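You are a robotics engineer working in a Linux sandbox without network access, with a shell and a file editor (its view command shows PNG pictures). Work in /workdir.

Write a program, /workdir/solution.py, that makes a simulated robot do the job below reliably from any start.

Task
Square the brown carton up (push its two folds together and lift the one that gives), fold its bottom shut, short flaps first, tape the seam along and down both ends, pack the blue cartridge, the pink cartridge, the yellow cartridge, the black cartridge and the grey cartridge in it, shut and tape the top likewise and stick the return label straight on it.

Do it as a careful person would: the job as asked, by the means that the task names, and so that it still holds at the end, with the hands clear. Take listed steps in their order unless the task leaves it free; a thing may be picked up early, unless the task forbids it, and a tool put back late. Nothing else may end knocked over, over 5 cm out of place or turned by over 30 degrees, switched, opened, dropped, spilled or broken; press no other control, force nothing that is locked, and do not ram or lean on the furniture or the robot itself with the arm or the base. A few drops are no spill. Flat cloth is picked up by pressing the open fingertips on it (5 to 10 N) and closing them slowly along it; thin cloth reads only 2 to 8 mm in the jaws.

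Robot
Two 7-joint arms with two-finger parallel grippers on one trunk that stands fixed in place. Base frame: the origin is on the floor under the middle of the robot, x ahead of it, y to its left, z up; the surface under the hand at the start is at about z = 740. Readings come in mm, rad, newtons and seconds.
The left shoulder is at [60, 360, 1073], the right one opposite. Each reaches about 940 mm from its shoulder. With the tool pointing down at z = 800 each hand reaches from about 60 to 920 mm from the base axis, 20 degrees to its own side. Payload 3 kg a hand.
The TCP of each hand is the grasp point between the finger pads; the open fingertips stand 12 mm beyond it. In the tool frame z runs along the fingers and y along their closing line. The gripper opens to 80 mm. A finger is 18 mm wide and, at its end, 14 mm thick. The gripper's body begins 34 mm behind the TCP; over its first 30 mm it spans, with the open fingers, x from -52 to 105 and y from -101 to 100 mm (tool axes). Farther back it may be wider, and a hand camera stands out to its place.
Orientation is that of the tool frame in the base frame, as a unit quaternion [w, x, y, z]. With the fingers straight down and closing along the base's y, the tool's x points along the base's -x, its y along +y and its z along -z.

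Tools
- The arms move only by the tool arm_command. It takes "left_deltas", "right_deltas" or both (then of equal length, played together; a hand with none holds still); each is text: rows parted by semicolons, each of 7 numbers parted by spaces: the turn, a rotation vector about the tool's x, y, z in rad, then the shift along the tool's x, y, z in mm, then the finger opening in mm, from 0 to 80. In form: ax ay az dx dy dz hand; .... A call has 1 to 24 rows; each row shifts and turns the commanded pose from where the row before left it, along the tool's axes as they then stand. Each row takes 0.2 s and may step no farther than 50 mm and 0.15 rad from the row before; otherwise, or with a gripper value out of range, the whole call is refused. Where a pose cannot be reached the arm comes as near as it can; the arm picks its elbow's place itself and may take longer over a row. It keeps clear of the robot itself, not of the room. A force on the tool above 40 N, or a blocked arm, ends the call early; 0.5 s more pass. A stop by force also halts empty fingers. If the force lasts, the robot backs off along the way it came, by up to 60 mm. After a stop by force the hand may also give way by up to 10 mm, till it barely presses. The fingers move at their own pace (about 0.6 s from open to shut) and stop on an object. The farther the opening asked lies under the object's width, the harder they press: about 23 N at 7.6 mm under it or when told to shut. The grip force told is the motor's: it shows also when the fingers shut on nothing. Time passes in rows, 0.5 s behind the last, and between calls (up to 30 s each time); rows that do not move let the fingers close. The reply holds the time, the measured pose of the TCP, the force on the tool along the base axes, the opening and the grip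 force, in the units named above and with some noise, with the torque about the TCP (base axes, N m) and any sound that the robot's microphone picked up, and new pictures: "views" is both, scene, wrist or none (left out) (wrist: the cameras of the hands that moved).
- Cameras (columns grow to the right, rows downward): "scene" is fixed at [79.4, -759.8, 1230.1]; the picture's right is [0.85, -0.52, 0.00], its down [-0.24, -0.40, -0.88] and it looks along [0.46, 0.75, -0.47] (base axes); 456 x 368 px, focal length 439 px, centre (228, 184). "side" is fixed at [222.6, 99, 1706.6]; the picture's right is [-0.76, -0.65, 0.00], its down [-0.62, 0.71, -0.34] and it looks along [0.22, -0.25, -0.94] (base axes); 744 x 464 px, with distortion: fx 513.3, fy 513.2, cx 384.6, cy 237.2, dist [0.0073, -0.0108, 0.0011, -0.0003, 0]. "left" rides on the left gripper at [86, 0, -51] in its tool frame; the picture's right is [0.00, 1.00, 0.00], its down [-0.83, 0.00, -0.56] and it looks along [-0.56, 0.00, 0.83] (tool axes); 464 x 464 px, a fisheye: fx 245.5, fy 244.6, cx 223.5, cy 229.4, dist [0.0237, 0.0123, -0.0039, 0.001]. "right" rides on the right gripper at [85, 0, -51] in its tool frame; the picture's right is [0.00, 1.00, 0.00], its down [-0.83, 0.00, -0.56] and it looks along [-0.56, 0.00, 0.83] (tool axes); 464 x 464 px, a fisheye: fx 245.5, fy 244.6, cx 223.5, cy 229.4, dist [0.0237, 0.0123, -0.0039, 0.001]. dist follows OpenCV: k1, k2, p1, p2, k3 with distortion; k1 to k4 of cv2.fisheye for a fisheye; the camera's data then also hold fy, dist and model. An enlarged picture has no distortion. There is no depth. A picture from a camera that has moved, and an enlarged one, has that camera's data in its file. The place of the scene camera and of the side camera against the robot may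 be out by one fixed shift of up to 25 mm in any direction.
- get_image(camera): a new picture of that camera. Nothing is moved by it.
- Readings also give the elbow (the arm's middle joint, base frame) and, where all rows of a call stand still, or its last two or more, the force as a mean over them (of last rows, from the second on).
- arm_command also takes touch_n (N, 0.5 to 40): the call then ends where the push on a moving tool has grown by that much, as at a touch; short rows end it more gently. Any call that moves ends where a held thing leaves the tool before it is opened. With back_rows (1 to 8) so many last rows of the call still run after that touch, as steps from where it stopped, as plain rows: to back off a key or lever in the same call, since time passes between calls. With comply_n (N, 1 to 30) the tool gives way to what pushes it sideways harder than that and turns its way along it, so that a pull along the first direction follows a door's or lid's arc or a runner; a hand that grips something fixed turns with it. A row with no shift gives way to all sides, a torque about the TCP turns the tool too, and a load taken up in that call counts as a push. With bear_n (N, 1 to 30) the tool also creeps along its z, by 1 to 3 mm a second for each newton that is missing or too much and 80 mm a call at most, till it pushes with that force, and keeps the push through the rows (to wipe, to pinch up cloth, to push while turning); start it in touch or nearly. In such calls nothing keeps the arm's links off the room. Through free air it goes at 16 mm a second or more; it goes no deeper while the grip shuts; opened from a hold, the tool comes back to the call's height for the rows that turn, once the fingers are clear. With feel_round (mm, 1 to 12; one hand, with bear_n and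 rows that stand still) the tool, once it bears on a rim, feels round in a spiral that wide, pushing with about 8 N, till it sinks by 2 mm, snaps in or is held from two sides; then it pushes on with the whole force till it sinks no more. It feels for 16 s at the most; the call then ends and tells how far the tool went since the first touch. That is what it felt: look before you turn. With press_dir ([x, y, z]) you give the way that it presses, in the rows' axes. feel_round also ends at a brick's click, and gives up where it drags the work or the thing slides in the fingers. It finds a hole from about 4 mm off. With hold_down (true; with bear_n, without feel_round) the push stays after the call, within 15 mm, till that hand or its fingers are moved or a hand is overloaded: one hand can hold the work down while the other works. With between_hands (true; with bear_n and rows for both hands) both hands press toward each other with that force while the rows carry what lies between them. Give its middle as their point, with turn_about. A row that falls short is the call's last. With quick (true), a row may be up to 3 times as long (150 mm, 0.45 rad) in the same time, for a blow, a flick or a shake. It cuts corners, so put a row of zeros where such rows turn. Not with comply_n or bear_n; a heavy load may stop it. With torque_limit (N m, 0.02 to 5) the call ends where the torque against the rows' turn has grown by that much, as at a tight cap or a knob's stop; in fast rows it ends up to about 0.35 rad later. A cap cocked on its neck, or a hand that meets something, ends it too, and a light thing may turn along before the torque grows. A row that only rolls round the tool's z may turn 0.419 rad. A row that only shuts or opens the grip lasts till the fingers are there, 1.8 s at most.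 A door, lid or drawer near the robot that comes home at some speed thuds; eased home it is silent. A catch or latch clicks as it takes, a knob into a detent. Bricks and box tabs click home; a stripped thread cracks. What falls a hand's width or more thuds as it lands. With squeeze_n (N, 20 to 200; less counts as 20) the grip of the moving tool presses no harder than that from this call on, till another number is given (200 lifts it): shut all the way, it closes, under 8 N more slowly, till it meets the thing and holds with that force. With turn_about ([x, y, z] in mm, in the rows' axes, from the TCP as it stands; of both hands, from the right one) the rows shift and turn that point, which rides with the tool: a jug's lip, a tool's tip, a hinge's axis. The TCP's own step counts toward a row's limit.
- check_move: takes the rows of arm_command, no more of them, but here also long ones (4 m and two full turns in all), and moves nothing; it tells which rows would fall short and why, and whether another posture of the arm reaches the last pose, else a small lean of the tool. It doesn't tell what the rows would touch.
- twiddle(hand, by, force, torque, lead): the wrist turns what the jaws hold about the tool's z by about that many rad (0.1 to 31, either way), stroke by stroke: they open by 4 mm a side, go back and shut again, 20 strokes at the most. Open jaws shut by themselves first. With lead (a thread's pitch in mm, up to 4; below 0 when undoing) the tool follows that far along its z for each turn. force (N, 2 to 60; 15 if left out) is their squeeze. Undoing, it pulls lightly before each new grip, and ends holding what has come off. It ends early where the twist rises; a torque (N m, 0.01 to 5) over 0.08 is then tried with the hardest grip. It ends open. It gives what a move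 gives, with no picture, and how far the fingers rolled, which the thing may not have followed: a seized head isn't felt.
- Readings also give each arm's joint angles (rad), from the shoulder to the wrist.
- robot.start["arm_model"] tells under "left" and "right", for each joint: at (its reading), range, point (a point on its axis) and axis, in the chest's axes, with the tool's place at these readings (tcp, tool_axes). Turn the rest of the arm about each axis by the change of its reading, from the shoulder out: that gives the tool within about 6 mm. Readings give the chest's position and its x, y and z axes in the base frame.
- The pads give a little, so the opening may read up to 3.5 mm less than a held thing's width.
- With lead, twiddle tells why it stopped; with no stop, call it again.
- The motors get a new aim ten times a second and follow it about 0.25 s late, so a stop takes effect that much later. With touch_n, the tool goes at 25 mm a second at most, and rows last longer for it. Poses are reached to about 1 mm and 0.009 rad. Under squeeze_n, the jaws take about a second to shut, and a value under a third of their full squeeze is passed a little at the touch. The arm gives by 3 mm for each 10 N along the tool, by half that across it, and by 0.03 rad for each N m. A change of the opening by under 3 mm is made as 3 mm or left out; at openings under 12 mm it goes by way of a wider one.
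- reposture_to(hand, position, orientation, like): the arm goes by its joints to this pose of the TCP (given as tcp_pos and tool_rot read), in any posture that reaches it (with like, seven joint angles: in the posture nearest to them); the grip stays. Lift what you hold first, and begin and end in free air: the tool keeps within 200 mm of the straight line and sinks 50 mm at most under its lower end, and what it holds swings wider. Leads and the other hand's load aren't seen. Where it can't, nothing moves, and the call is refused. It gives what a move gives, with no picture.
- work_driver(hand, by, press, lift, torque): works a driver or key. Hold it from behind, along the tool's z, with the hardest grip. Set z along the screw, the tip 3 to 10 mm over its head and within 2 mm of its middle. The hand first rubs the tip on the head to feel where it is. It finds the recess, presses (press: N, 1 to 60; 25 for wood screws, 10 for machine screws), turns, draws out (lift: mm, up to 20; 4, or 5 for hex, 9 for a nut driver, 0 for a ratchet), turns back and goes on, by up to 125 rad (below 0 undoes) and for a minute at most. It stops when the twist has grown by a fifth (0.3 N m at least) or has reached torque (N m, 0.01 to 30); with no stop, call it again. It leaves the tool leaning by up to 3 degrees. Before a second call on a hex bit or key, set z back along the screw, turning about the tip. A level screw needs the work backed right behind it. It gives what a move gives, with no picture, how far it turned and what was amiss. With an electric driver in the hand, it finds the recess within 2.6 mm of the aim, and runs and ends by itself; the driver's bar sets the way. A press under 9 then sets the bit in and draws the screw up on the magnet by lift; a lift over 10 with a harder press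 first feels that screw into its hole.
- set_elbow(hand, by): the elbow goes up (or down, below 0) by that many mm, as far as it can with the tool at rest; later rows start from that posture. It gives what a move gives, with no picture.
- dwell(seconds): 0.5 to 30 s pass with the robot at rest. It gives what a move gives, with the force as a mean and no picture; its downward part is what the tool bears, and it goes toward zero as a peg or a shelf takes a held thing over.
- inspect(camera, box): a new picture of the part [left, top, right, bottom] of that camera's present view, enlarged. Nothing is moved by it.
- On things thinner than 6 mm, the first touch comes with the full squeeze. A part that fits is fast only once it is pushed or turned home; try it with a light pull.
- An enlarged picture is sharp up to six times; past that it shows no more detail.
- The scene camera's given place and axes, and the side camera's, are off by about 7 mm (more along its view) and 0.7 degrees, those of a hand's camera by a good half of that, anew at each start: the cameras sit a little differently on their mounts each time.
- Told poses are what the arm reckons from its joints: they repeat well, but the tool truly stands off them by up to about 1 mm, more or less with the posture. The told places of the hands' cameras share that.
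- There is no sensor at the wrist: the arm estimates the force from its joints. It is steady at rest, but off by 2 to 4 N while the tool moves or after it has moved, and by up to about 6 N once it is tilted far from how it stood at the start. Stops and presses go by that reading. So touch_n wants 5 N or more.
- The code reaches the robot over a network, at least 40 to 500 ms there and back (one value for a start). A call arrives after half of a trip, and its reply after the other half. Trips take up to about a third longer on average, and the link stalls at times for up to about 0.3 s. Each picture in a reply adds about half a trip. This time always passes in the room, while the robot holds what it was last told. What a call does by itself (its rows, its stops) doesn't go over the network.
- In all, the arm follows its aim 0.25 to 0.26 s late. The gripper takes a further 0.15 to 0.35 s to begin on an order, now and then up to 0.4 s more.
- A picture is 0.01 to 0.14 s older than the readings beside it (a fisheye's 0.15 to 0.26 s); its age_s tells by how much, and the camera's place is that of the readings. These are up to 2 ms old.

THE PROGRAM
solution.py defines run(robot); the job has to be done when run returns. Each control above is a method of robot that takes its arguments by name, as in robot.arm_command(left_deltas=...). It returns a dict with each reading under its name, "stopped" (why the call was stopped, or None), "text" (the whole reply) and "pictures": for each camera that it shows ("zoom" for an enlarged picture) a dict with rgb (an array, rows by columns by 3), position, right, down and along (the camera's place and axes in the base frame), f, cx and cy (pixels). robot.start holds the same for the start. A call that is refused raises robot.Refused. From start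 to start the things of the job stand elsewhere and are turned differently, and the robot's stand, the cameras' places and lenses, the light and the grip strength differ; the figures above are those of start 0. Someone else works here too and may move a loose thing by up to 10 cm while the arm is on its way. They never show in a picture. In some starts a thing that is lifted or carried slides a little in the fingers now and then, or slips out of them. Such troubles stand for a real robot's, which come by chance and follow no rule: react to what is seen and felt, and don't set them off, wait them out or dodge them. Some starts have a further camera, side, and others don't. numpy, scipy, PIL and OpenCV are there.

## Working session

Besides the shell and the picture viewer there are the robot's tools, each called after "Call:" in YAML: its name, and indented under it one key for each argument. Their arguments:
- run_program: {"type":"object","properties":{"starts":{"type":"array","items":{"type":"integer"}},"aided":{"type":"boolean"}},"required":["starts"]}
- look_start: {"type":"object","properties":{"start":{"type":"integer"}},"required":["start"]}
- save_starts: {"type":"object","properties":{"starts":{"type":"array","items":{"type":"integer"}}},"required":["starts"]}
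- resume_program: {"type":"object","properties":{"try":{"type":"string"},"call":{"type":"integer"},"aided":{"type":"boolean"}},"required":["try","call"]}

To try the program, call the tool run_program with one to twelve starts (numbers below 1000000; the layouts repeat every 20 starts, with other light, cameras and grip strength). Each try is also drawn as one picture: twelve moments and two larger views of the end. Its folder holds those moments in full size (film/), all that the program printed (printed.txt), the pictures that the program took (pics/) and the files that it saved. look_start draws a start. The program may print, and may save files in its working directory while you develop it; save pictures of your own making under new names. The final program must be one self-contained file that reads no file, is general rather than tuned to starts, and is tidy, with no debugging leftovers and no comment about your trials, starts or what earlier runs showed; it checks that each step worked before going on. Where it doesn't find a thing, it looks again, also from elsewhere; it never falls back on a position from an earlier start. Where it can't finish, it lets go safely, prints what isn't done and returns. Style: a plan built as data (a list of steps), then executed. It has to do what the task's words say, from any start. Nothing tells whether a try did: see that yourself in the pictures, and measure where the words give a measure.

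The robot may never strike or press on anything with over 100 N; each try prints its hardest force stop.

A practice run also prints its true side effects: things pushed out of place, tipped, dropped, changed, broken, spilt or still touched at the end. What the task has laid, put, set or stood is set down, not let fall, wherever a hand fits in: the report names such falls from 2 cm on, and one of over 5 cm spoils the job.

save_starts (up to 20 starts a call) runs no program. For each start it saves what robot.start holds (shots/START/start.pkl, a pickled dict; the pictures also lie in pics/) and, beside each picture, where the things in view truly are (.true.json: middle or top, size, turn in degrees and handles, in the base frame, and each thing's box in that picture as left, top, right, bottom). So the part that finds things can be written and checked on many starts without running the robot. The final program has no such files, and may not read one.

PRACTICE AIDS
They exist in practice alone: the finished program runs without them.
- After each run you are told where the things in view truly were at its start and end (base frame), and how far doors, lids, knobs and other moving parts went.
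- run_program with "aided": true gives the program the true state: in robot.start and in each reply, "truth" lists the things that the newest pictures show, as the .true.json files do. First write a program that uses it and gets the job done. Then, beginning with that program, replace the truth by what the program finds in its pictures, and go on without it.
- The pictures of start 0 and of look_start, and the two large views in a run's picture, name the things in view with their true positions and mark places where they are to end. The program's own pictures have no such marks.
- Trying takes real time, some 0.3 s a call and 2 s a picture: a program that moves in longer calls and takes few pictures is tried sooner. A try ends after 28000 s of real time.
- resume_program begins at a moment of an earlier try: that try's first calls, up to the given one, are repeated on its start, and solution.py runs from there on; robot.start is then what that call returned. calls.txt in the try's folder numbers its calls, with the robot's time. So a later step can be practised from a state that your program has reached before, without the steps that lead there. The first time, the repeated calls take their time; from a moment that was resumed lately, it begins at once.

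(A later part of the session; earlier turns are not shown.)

```bash
cd /workdir && ls -la && wc -l src/*
```

```text
total 184
drwxr-xr-x  9 agent agent  4096 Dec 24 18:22 .
drwxr-xr-x 22 root  root   4096 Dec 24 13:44 ..
-rw-r--r--  1 agent agent  1312 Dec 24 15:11 bev.py
-rw-r--r--  1 agent agent  1597 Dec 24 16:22 bik.py
-rwxr-xr-x  1 agent agent   900 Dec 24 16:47 build.py
-rw-r--r--  1 agent agent  2011 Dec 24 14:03 kin.py
-rwxr-xr-x  1 agent agent   210 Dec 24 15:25 last.sh
-rw-r--r--  1 agent agent  8756 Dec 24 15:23 lib0.py
-rwxr-xr-x  1 agent agent   276 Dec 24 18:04 lz.sh
-rw-r--r--  1 agent agent   857 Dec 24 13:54 mont.py
-rw-r--r--  1 agent agent  3453 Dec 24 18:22 mounts.pkl
-rw-r--r--  1 agent agent  3453 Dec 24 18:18 mounts2.pkl
-rw-r--r--  1 agent agent  1095 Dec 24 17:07 o1.py
-rw-r--r--  1 agent agent  1456 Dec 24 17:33 o2.py
-rw-r--r--  1 agent agent   296 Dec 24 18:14 o3.py
-rw-r--r--  1 agent agent  1352 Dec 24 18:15 o4.py
-rw-r--r--  1 agent agent  1697 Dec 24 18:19 o5.py
-rw-r--r--  1 agent agent  1217 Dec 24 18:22 o6.py
-rw-r--r--  1 agent agent  2358 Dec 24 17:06 off.py
drwxr-xr-x  2 agent agent  4096 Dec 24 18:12 old
drwxr-xr-x  2 agent agent  4096 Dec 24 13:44 pics
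drwxr-xr-x 90 agent agent  4096 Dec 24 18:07 runs
drwxr-xr-x 22 agent agent  4096 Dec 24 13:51 shots
-rw-r--r--  1 agent agent 41829 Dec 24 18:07 solution.py
drwxr-xr-x  2 agent agent  4096 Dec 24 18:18 src
drwxr-xr-x  3 agent agent  4096 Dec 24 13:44 start0
-rw-r--r--  1 agent agent   216 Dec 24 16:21 sv.py
-rw-r--r--  1 agent agent  1180 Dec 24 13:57 tri.py
drwxr-xr-x  2 agent agent  4096 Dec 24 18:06 v
-rw-r--r--  1 agent agent   789 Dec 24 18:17 ve.py
-rw-r--r--  1 agent agent  1238 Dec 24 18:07 x1.py
  145 src/a_base.py
  181 src/b_arms.py
  254 src/c_eyes.py
  142 src/d_poses.py
  261 src/e_job.py
   17 src/t_truth.py
   78 src/z_dev.py
 1078 total
```

```bash
cd /workdir && cat src/a_base.py src/b_arms.py
```

```text
"""Square up a flat carton, tape its bottom, pack five cartridges, tape its top and label it.

Lengths are in mm, angles in degrees and forces in N, all in the robot's base frame.
"""
import itertools
from collections import namedtuple

import cv2
import numpy as np
from scipy.optimize import least_squares
from scipy.spatial.transform import Rotation

# ------------------------------------------------------------------ sizes

TABLE = 740.0
SAFE = TABLE + 330                  # a hand at this height clears everything on the table
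LENGTH, WIDTH, DEPTH = 220.0, 150.0, 102.0      # the carton between its creases
CARD, FLAP = 3.5, 75.0              # thickness of the card, length of a flap
RIM_INVERTED = TABLE + FLAP + DEPTH     # creases of the upper long flaps, bottom up
RIM_UPRIGHT = TABLE + CARD + DEPTH - 2      # the same, standing on its shut bottom
SHORT_DROP = 4.0                    # the short flaps are creased this much lower
CARTRIDGE = np.array([88.0, 24.0, 40.0])
LABEL = np.array([100.0, 64.0])
TIP = 12.0                          # the fingertips stand this far beyond the TCP
FINGER = 14.0                       # thickness of a fingertip
HANDS = ('left', 'right')
SIDE = {'left': -1, 'right': 1}
X, Y, Z = np.eye(3)


class Trouble(Exception):
    """A step did not work."""


def require(condition, complaint):
    if not condition:
        raise Trouble(complaint)


# ------------------------------------------------------------------ geometry

def sin(angle):
    return np.sin(np.radians(angle))


def cos(angle):
    return np.cos(np.radians(angle))


def wrap(angle, period=360):
    return (angle + period / 2) % period - period / 2


def unit(vector):
    return np.asarray(vector, float) / np.linalg.norm(vector)


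def heading(yaw):
    return np.array([cos(yaw), sin(yaw), 0.0])


def yaw_of(vector):
    return np.degrees(np.arctan2(vector[1], vector[0]))


def turn(axis, angle):
    return Rotation.from_rotvec(unit(axis) * np.radians(angle)).as_matrix()


def rotation_vector(matrix):
    return Rotation.from_matrix(matrix).as_rotvec()


def axes(z, x):
    """Orientation with the given z axis and its x axis as near to x as can be."""
    z = unit(z)
    y = unit(np.cross(z, x))
    return np.column_stack([np.cross(y, z), y, z])


def leaning(toward, tilt, x):
    """Orientation of a hand that points down and leans its wrist toward a direction."""
    return axes(-Z * cos(tilt) - toward * sin(tilt), x)


def sweep(start, end, step):
    return np.linspace(start, end, int(np.ceil(abs(end - start) / step)) + 1)


class Place(namedtuple('Place', 'x y yaw')):
    """A place on the table with its axes: u along the yaw and w to the left of it."""

    @property
    def u(self):
        return heading(self.yaw)

    @property
    def w(self):
        return heading(self.yaw + 90)

    def at(self, u=0.0, w=0.0, z=0.0):
        return np.array([self.x, self.y, z]) + self.u * u + self.w * w

    def shifted(self, u=0.0, w=0.0, yaw=0.0):
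        return Place(*self.at(u, w)[:2], self.yaw + yaw)

    def toward(self, other, share):
        return Place(*(a + (b - a) * share for a, b in zip(self, other)))

    def distance(self, other):
        return np.hypot(self.x - other.x, self.y - other.y)


class Pose(namedtuple('Pose', 'p R grip')):
    """Position, orientation and opening of a hand."""

    def moved(self, shift):
        return self._replace(p=self.p + shift)

    def raised(self, height):
        return self.moved(Z * max(0.0, height - self.p[2]))

    def opened(self, grip):
        return self._replace(grip=grip)

    def point(self, local):
        return self.p + self.R @ local


def pose_with(local, point, R, grip):
    """The pose that puts a point given in the tool frame on a point in the room."""
    return Pose(point - R @ np.asarray(local, float), R, grip)


def tips_on(point, R, grip, normal):
    """The pose in which both fingertips touch a surface with their edges on both sides of a point."""
    edge = -8 * np.clip(normal @ R[:, 0] / 0.15, -1, 1)
    return pose_with((edge, 0, TIP - 1), point, R, grip)


def by_hand(pairs):
    """Turn a list of {hand: pose} into {hand: list of poses}."""
    return {hand: [pair[hand] for pair in pairs] for hand in pairs[0]}


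# ------------------------------------------------------------------ arms

class Kinematics:
    """Chooses postures of one arm that stay away from its joint limits."""

    def __init__(self, model, chest):
        self.rest = np.array(model['at'])
        self.points = np.array(model['point']) + chest
        self.axes = np.array([unit(axis) for axis in model['axis']])
        self.tcp = np.array(model['tcp']) + chest
        self.tool = np.array(model['tool_axes']).T
        self.low, self.high = np.array(model['range']).T
        self.skew = np.array([np.cross(np.eye(3), axis) for axis in self.axes])

    def forward(self, q):
        """Tool position and orientation, joint points and joint axes for a stack of postures."""
        angle = (q - self.rest)[..., None, None]
        turns = np.eye(3) + np.sin(angle) * self.skew + (1 - np.cos(angle)) * (self.skew @ self.skew)
        R, shift, points, directions = np.tile(np.eye(3), (len(q), 1, 1)), np.zeros((len(q), 3)), [], []
        for i, point in enumerate(self.points):
            points.append(R @ point + shift)
            directions.append(R @ self.axes[i])
            R = R @ turns[:, i]
            shift = points[-1] - R @ point
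        return R @ self.tcp + shift, R @ self.tool, np.stack(points, 1), np.stack(directions, 1)

    def strain(self, q):
        """How awkward the postures are, and the gradient of that."""
        near = np.maximum(0, 0.6 - (q - self.low)) - np.maximum(0, 0.6 - (self.high - q))
        gradient = -6 * near
        gradient[:, 2] += 0.4 * q[:, 2]
        return 3 * (near ** 2).sum(1) + 0.2 * q[:, 2] ** 2, gradient

    def solve(self, pose, q, rounds):
        for k in range(rounds):
            p, R, points, directions = self.forward(q)
            error = np.c_[(pose.p - p) / 300, rotation_vector(pose.R @ R.transpose(0, 2, 1))]
            Jt = np.concatenate([np.cross(directions, p[:, None] - points) / 300, directions], 2)
            J = Jt.transpose(0, 2, 1)
            inverse = Jt @ np.linalg.inv(J @ Jt + 1e-3 * np.eye(6))
            step = inverse @ error[..., None]
            if k < rounds - 4:
                step -= 0.25 * (np.eye(7) - inverse @ J) @ self.strain(q)[1][..., None]
            step = step[..., 0]
            step *= np.minimum(1, 0.4 / (np.abs(step).max(1, keepdims=True) + 1e-9))
            q = np.clip(q + step, self.low + 0.02, self.high - 0.02)
        return q, self.strain(q)[0] + 100 * np.linalg.norm(error, axis=1)

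    def posture(self, poses):
        """The best posture in which to begin a path, and the worst strain along the path."""
        wrist = poses[0].point(-200 * Z) - self.points[0]
        swing = np.arctan2(wrist[1], wrist[0]) * self.axes[0, 2]
        seeds = [[swing, 0.3, 0, 2, bend, 1.2, roll] for bend in (-1.3, 0, 1.3) for roll in (-2.6, -0.8, 1.0)]
        first, worst = self.solve(poses[0], np.array(seeds), 40)
        q = first
        for pose in poses[1:]:
            q, strain = self.solve(pose, q, 16)
            worst = np.maximum(worst, strain)
        return first[worst.argmin()], worst.min()


class Arms:
    """Moves the hands through poses and keeps track of what they were told."""

    def __init__(self, robot):
        self.robot = robot
        self.reading = robot.start
        chest = np.array(robot.start['chest position'], float)
        self.kinematics = {hand: Kinematics(robot.start['arm_model'][hand], chest) for hand in HANDS}
        self.aim = {hand: self.pose(hand) for hand in HANDS}

    def pose(self, hand):
        quaternion = np.roll(self.reading[hand + '_tool_rot'], -1)
        return Pose(np.array(self.reading[hand + '_tcp_pos'], float),
                    Rotation.from_quat(quaternion).as_matrix(), self.width(hand))

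    def width(self, hand):
        return float(np.clip(self.reading[hand + '_grip_width'], 0, 80))

    def force(self, hand):
        return np.array(self.reading[hand + '_wrist_force'], float)

    def shoulder(self, hand):
        return self.kinematics[hand].points[0]

    def strain(self, **paths):
        return max(self.kinematics[hand].posture(path)[1] for hand, path in paths.items())

    def rows(self, paths, step, swing):
        """Cut the paths into rows of equal count for all hands."""
        rows = {hand: [] for hand in paths}
        now = {hand: self.aim[hand] for hand in paths}
        for goals in zip(*paths.values()):
            goals = dict(zip(paths, goals))
            turns = {hand: rotation_vector(now[hand].R.T @ goals[hand].R) for hand in paths}
            count = int(np.ceil(max(max(np.linalg.norm(goals[hand].p - now[hand].p) / step,
                                        np.linalg.norm(turns[hand]) / swing, 1) for hand in paths)))
            for hand, goal in goals.items():
                R, part = now[hand].R, turns[hand] / count
                for _ in range(count):
                    rows[hand].append([*part, *R.T @ (goal.p - now[hand].p) / count, goal.grip])
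                    R = R @ Rotation.from_rotvec(part).as_matrix()
            now = goals
        return rows

    def move(self, step=40, swing=0.14, hold=0, touch=None, **paths):
        """Move one hand or both through poses. With touch, tell whether they met something."""
        paths = {hand: [path] if isinstance(path, Pose) else list(path) for hand, path in paths.items()}
        rows = self.rows(paths, step, swing)
        for hand, path in paths.items():
            rows[hand] += [[0] * 6 + [path[-1].grip]] * hold
        options = {'touch_n': touch} if touch else {}
        for i in range(0, len(rows[hand]), 24):
            text = {hand + '_deltas': ';'.join(' '.join('%.5f' % v for v in row) for row in rows[hand][i:i + 24])
                    for hand in paths}
            self.reading = self.robot.arm_command(views='none', **text, **options)
            if self.reading['stopped']:
                for hand in HANDS:
                    grip = rows[hand][i][-1] if hand in paths else self.aim[hand].grip
                    self.aim[hand] = self.pose(hand).opened(grip)
                require(touch and 'as much as was asked' in self.reading['stopped'], self.reading['stopped'])
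                return True
        for hand, path in paths.items():
            self.aim[hand] = path[-1]
        for hand in paths:
            self.check_arrival(hand)
        return False

    def check_arrival(self, hand):
        pose, aim = self.pose(hand), self.aim[hand]
        give = np.linalg.norm(self.force(hand))
        if (np.linalg.norm(pose.p - aim.p) > 6 + 0.5 * give
                or np.linalg.norm(rotation_vector(pose.R.T @ aim.R)) > 0.08 + 0.003 * give):
            self.aim[hand] = pose.opened(aim.grip)
            raise Trouble('the %s hand fell short of its pose' % hand)

    def shift(self, shift, *hands, **options):
        return self.move(**{hand: self.aim[hand].moved(shift) for hand in hands}, **options)

    def wait(self, seconds):
        self.reading = self.robot.dwell(seconds=seconds)

    def grip(self, hand, opening):
        self.move(**{hand: self.aim[hand].opened(opening)}, hold=4)
        return self.width(hand)

    def rise(self, *hands, height=SAFE):
        low = {hand: self.aim[hand].raised(height) for hand in hands if self.aim[hand].p[2] < height - 1}
        if low:
            self.move(**low)

    def swing_to(self, hand, pose, then=()):
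        """Go through free air to a pose, in a posture that suits the poses that follow."""
        posture, _ = self.kinematics[hand].posture([pose, *then])
        quaternion = np.roll(Rotation.from_matrix(pose.R).as_quat(), 1)
        grip = self.aim[hand].grip
        self.reading = self.robot.reposture_to(hand=hand, position=pose.p.tolist(),
                                               orientation=quaternion.tolist(), like=posture.tolist())
        if self.reading['stopped']:
            self.aim[hand] = self.pose(hand).opened(grip)
            raise Trouble(self.reading['stopped'])
        self.aim[hand] = pose.opened(grip)
        self.check_arrival(hand)

    def park(self, *hands):
        self.rise(*hands)
        for hand in hands:
            home = Pose(self.shoulder(hand) * [1, 1.15, 0] + [400, 0, SAFE + 20], axes(-Z, -X), 80)
            if np.linalg.norm(self.aim[hand].p - home.p) > 1:
                self.swing_to(hand, home)

    def approach(self, height=SAFE, **paths):
        """Bring the hands over the beginnings of their paths and down onto them."""
        self.rise(*paths, height=height)
        if len(paths) > 1:
            self.park('right')
        for hand, path in paths.items():
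            self.swing_to(hand, path[0].raised(height), path[::max(1, len(path) // 8)] + path[-1:])
        self.move(**{hand: path[0] for hand, path in paths.items()}, step=25)
```

```bash
cd /workdir && cat src/c_eyes.py
```

```text
# ------------------------------------------------------------------ pictures

class View:
    """A picture of a hand's fisheye camera, with the camera's mounting error and colour cast taken out."""

    def __init__(self, picture, mount=np.zeros(6), white=np.ones(3)):
        self.picture = picture
        self.rgb = picture['rgb'].astype(np.float32) / np.float32(white)
        self.focal = np.array([picture['f'], picture.get('fy', picture['f'])])
        self.centre = np.array([picture['cx'], picture['cy']])
        self.told = np.column_stack([picture['right'], picture['down'], picture['along']])
        self.remount(mount)

    def remount(self, mount):
        self.p = self.picture['position'] + self.told @ mount[:3]
        self.R = self.told @ Rotation.from_rotvec(np.radians(mount[3:])).as_matrix()

    def bent(self, angle):
        return angle * np.polyval([*self.picture['dist'][::-1], 1], angle ** 2)

    def pixels(self, points):
        local = (points - self.p) @ self.R
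        radius = np.linalg.norm(local[..., :2], axis=-1, keepdims=True) + 1e-9
        return self.centre + self.focal * local[..., :2] / radius * self.bent(np.arctan2(radius, local[..., 2:]))

    def directions(self, pixels):
        """Lines of sight in the camera's own axes."""
        offset = (pixels - self.centre) / self.focal
        radius = np.linalg.norm(offset, axis=1, keepdims=True) + 1e-9
        angles = np.linspace(0, 1.5, 300)
        angle = np.interp(radius, self.bent(angles), angles)
        return np.c_[offset / radius * np.sin(angle), np.cos(angle)]

    def clear(self, pixels):
        """Which pixels show the room, not the rim of the lens or the fingers."""
        across, down = np.moveaxis((pixels - self.centre) / self.focal, -1, 0)
        inside = (pixels > 1).all(-1) & (pixels < np.array(self.rgb.shape[1::-1]) - 2).all(-1)
        return inside & (np.hypot(across, down) < 1.04) & (down < 0.25)

    def sample(self, points):
        pixels = self.pixels(points).astype(np.float32)
        return cv2.remap(self.rgb, pixels, None, cv2.INTER_LINEAR), self.clear(pixels)

    def features(self):
        grey = cv2.resize(cv2.cvtColor(self.picture['rgb'], cv2.COLOR_RGB2GRAY), None, fx=2, fy=2,
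                          interpolation=cv2.INTER_CUBIC)
        points, descriptors = cv2.SIFT_create(1500, contrastThreshold=0.02).detectAndCompute(grey, None)
        pixels = np.array([point.pt for point in points]) / 2 - 0.375
        keep = self.clear(pixels)
        return self.directions(pixels[keep]), descriptors[keep]


def find_mounts(pictures):
    """How each hand's camera really sits: lines of sight to the same spot have to meet."""
    views = [(HANDS.index(hand), View(picture)) for hand in HANDS for picture in pictures[hand]]
    features = [view.features() for _, view in views]
    pairs = []
    for i, j in itertools.combinations(range(len(views)), 2):
        matches = cv2.BFMatcher().knnMatch(features[i][1], features[j][1], k=2)
        a, b = np.array([(m.queryIdx, m.trainIdx) for m, n in matches if m.distance < 0.75 * n.distance]
                        + [(0, 0)]).T
        pairs.append((views[i][1], views[j][1], features[i][0][a], features[j][0][b]))

    def misses(mounts):
        for hand, view in views:
            view.remount(mounts[6 * hand:6 * hand + 6])
        errors = []
        for first, second, a, b in pairs:
            base, a, b = unit(second.p - first.p), a @ first.R.T, b @ second.R.T
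            errors.append(np.cross(a, b) @ base / np.sqrt(2.01 - (a @ base) ** 2 - (b @ base) ** 2))
        return np.degrees(np.concatenate(errors))

    spread, mounts = np.tile([3, 3, 6, 0.35, 0.35, 0.35], 2), np.zeros(12)
    for noise in (0.5, 0.2, 0.1, 0.06):
        good = np.abs(misses(mounts)) < 4 * noise
        mounts = least_squares(lambda m: np.r_[misses(m)[good] / noise, m / spread], mounts,
                               x_scale=spread, loss='soft_l1').x
    DBG.append((good.sum(), len(good), misses(mounts)[good].std()))
    return dict(zip(HANDS, mounts.reshape(2, 6)))


def soft(value, low, high):
    return np.clip((value - low) / (high - low), 0, 1)


def shares(rgb):
    return np.moveaxis(rgb / (rgb.sum(-1, keepdims=True) + 0.02), -1, 0)


def brown(rgb):
    r, g, b = shares(rgb)
    return soft(r - b, 0.04, 0.19) * soft(g - b, -0.01, 0.02) * soft(r - g, -0.01, 0.01)


def green(rgb):
    r, g, b = shares(rgb)
    return soft(g - r, 0.02, 0.11) * soft(g - b, -0.01, 0.01)


def grid(place, z, half, mm):
    """Points of a level square about a place; rows run along its u and columns along its w."""
    steps = np.arange(-int(half / mm), int(half / mm) + 1) * mm
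    return place.at(z=z) + steps[:, None, None] * place.u + steps[None, :, None] * place.w


class Chart:
    """Where a view shows one colour, cast onto a level plane."""

    def __init__(self, view, colour, place, z, half, mm):
        points = grid(place._replace(yaw=0), z, half, mm)
        rgb, clear = view.sample(points)
        self.view, self.p, self.R, self.corner, self.mm = view, view.p, view.R, points[0, 0], mm
        self.clear = clear.astype(np.float32)
        self.mask = colour(rgb) * self.clear

    def draw(self, solids):
        """The outline that convex solids would have in this chart."""
        canvas = np.zeros(np.multiply(self.mask.shape, 3), np.uint8)
        for corners in solids:
            rays = (corners - self.view.p) @ self.view.R @ self.R.T
            hits = self.p + rays * (self.corner[2] - self.p[2]) / np.minimum(rays[:, 2:], -1)
            outline = np.int32(((hits - self.corner)[:, 1::-1] / self.mm * 3 + 1) * 16)
            cv2.fillConvexPoly(canvas, cv2.convexHull(outline), 255, shift=4)
        return cv2.resize(canvas, self.mask.shape, interpolation=cv2.INTER_AREA) * self.clear / 255

    def misfit(self, solids, blur):
        stride = max(1, int(blur / self.mm))
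        errors = cv2.GaussianBlur(self.draw(solids) - self.mask, None, blur / self.mm)
        return errors[::stride, ::stride].ravel() * stride * self.mm

    def agreement(self, solids):
        """The part of the outline that has the colour inside it and not outside it."""
        drawn, ring = self.draw(solids), np.ones((2 * int(7 / self.mm) + 1,) * 2, np.uint8)
        inner, outer = drawn - cv2.erode(drawn, ring), (cv2.dilate(drawn, ring) - drawn) * self.clear
        return (inner * self.mask).sum() / (inner.sum() + 1) - (outer * self.mask).sum() / (outer.sum() + 1)


def search(charts, shape, centre, yaws):
    """The place near the charts' centre at which a shape covers their colour best."""
    best = -np.inf, centre
    for yaw in yaws:
        score = 0
        for chart in charts:
            drawn = chart.draw(shape(centre._replace(yaw=yaw)))
            pattern = 2 * drawn - cv2.dilate(drawn, np.ones((2 * int(15 / chart.mm) + 1,) * 2, np.uint8))
            score = score + cv2.filter2D(chart.mask - 0.4 * chart.clear, -1, pattern, borderType=cv2.BORDER_CONSTANT)
        spot = np.unravel_index(score.argmax(), score.shape)
        if score[spot] > best[0]:
            best = score[spot], Place(*(chart.corner[:2] + np.multiply(spot, chart.mm)), yaw)
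    return best[1]


def fit(charts, shape, guess, spread, blurs=(12, 6, 3, 1.5)):
    """Adjust the numbers that describe a shape till its outlines match the charts."""
    guess, spread = np.array(guess, float), np.array(spread, float)

    def errors(values, blur):
        solids = shape(values)
        return np.concatenate([chart.misfit(solids, blur) for chart in charts] + [(values - guess) / spread])

    values = guess
    for blur in blurs:
        for _ in range(4):
            steps = np.diag(np.minimum(spread / 3, max(1, blur / 3)))
            slopes = np.array([(errors(values + step, blur) - errors(values - step, blur)) / (2 * step.max())
                               for step in steps])
            change = -np.linalg.solve(slopes @ slopes.T, slopes @ errors(values, blur))
            values = values + change / max(1, np.abs(change).max() / (3 * blur))
            if np.abs(change).max() < blur / 8:
                break
    return values


def rectangles(view, centre, reach, size, z, mm, yaws):
    """Level rectangles of a size that have an edge on every side, as (contrast, place), the clearest first."""
    length, width = np.int32(np.round(np.divide(size, 2 * mm)))
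    step, found = max(1, round(2 / mm)), []
    for yaw in yaws:
        points = grid(centre._replace(yaw=yaw), z, reach + size[0] / 2 + 5, mm)
        rgb, clear = view.sample(points)
        image, sides = np.log(rgb + 0.05), []
        for axis, half, other in ((0, length, width), (1, width, length)):
            jump = (np.roll(image, step, axis) - np.roll(image, -step, axis)) * clear[..., None]
            along = 2 * int(other * 0.85) + 1
            edge = np.linalg.norm(cv2.blur(jump, (along, step | 1) if axis == 0 else (step | 1, along)), axis=-1)
            sides += [np.roll(edge, half, axis), np.roll(edge, -half, axis)]
        score = len(sides) / sum(1 / (side + 0.01) for side in sides)
        score *= np.linalg.norm(points - centre.at(z=z), axis=-1) <= reach
        peaks = (score == cv2.dilate(score, np.ones((2 * width + 1,) * 2, np.uint8))) & (score > 0.1)
        found += [(value, Place(*point[:2], yaw)) for value, point in zip(score[peaks], points[peaks])]
    distinct = []
    for contrast, place in sorted(found, reverse=True):
        if all(place.distance(other) > size[1] * 0.9 for _, other in distinct):
            distinct.append((contrast, place))
    return distinct


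def colour_of(view, place, z, size):
    """The usual colour within a level rectangle, and how much it varies."""
    u, w = np.meshgrid(*(np.linspace(-0.36, 0.36, 11) * extent for extent in size))
    rgb = view.sample(place.at(z=z) + u[..., None] * place.u + w[..., None] * place.w)[0].reshape(-1, 3)
    usual = np.median(rgb, 0)
    return usual, np.percentile(np.abs(np.log(rgb + 0.05) - np.log(usual + 0.05)).max(1), 60)


def colour_name(rgb):
    r, g, b = shares(rgb)
    if max(r, g, b) - min(r, g, b) < 0.12:
        return 'plain'
    if b > g > r and b - r > 0.2:
        return 'blue'
    if r > b > g:
        return 'pink'
    return 'yellow' if g - b > 0.2 and r - g < 0.12 else None


def table_edge(view, near):
    """The place on the table's front edge that is level with a place on it."""
    best = None
    for yaw in range(-12, 13):
        points = grid(Place(near.x - 200, near.y, yaw), TABLE, 400, 3)
        rgb, clear = view.sample(points)
        light = np.log(rgb.sum(-1) + 0.05)
        rise = np.percentile((np.roll(light, -2, 0) - np.roll(light, 2, 0)) * clear, 40, axis=1)
        middle = points[:, len(points) // 2]
        rise *= (middle[:, 0] > 150) & (middle[:, 0] < near.x - 80)
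        DBG.append(rise)
        edges = np.flatnonzero((rise > 0.1) & (rise >= np.roll(rise, 1)) & (rise >= np.roll(rise, -1)))
        for row in edges[-1:]:
            option = round(middle[row, 0] / 30) + rise[row], Place(*middle[row, :2], yaw)
            best = max(best or option, option)
    require(best, "the table's edge is not to be seen")
    return best[1]


# ------------------------------------------------------------------ shapes of the things

def solid(origin, *edges):
    """The corners of a block that three edges span."""
    return origin + np.array(list(itertools.product((0, 1), repeat=3))) @ np.array(edges)


def block(place, length, width, low, high):
    return solid(place.at(-length / 2, -width / 2, low), place.u * length, place.w * width, Z * (high - low))


def flat_shape(flat):
    return [block(flat, 364, 249.5, TABLE + 1, TABLE + 8)]


def gun_shape(gun):
    hub = [gun.at(122 + 36.3 * cos(angle), 26.5 + 36.3 * sin(angle), TABLE + 54) for angle in range(0, 360, 15)]
    return [block(gun.shifted(-1.3, -0.4), 128, 21, TABLE + 18, TABLE + 43), np.array(hub)]
```

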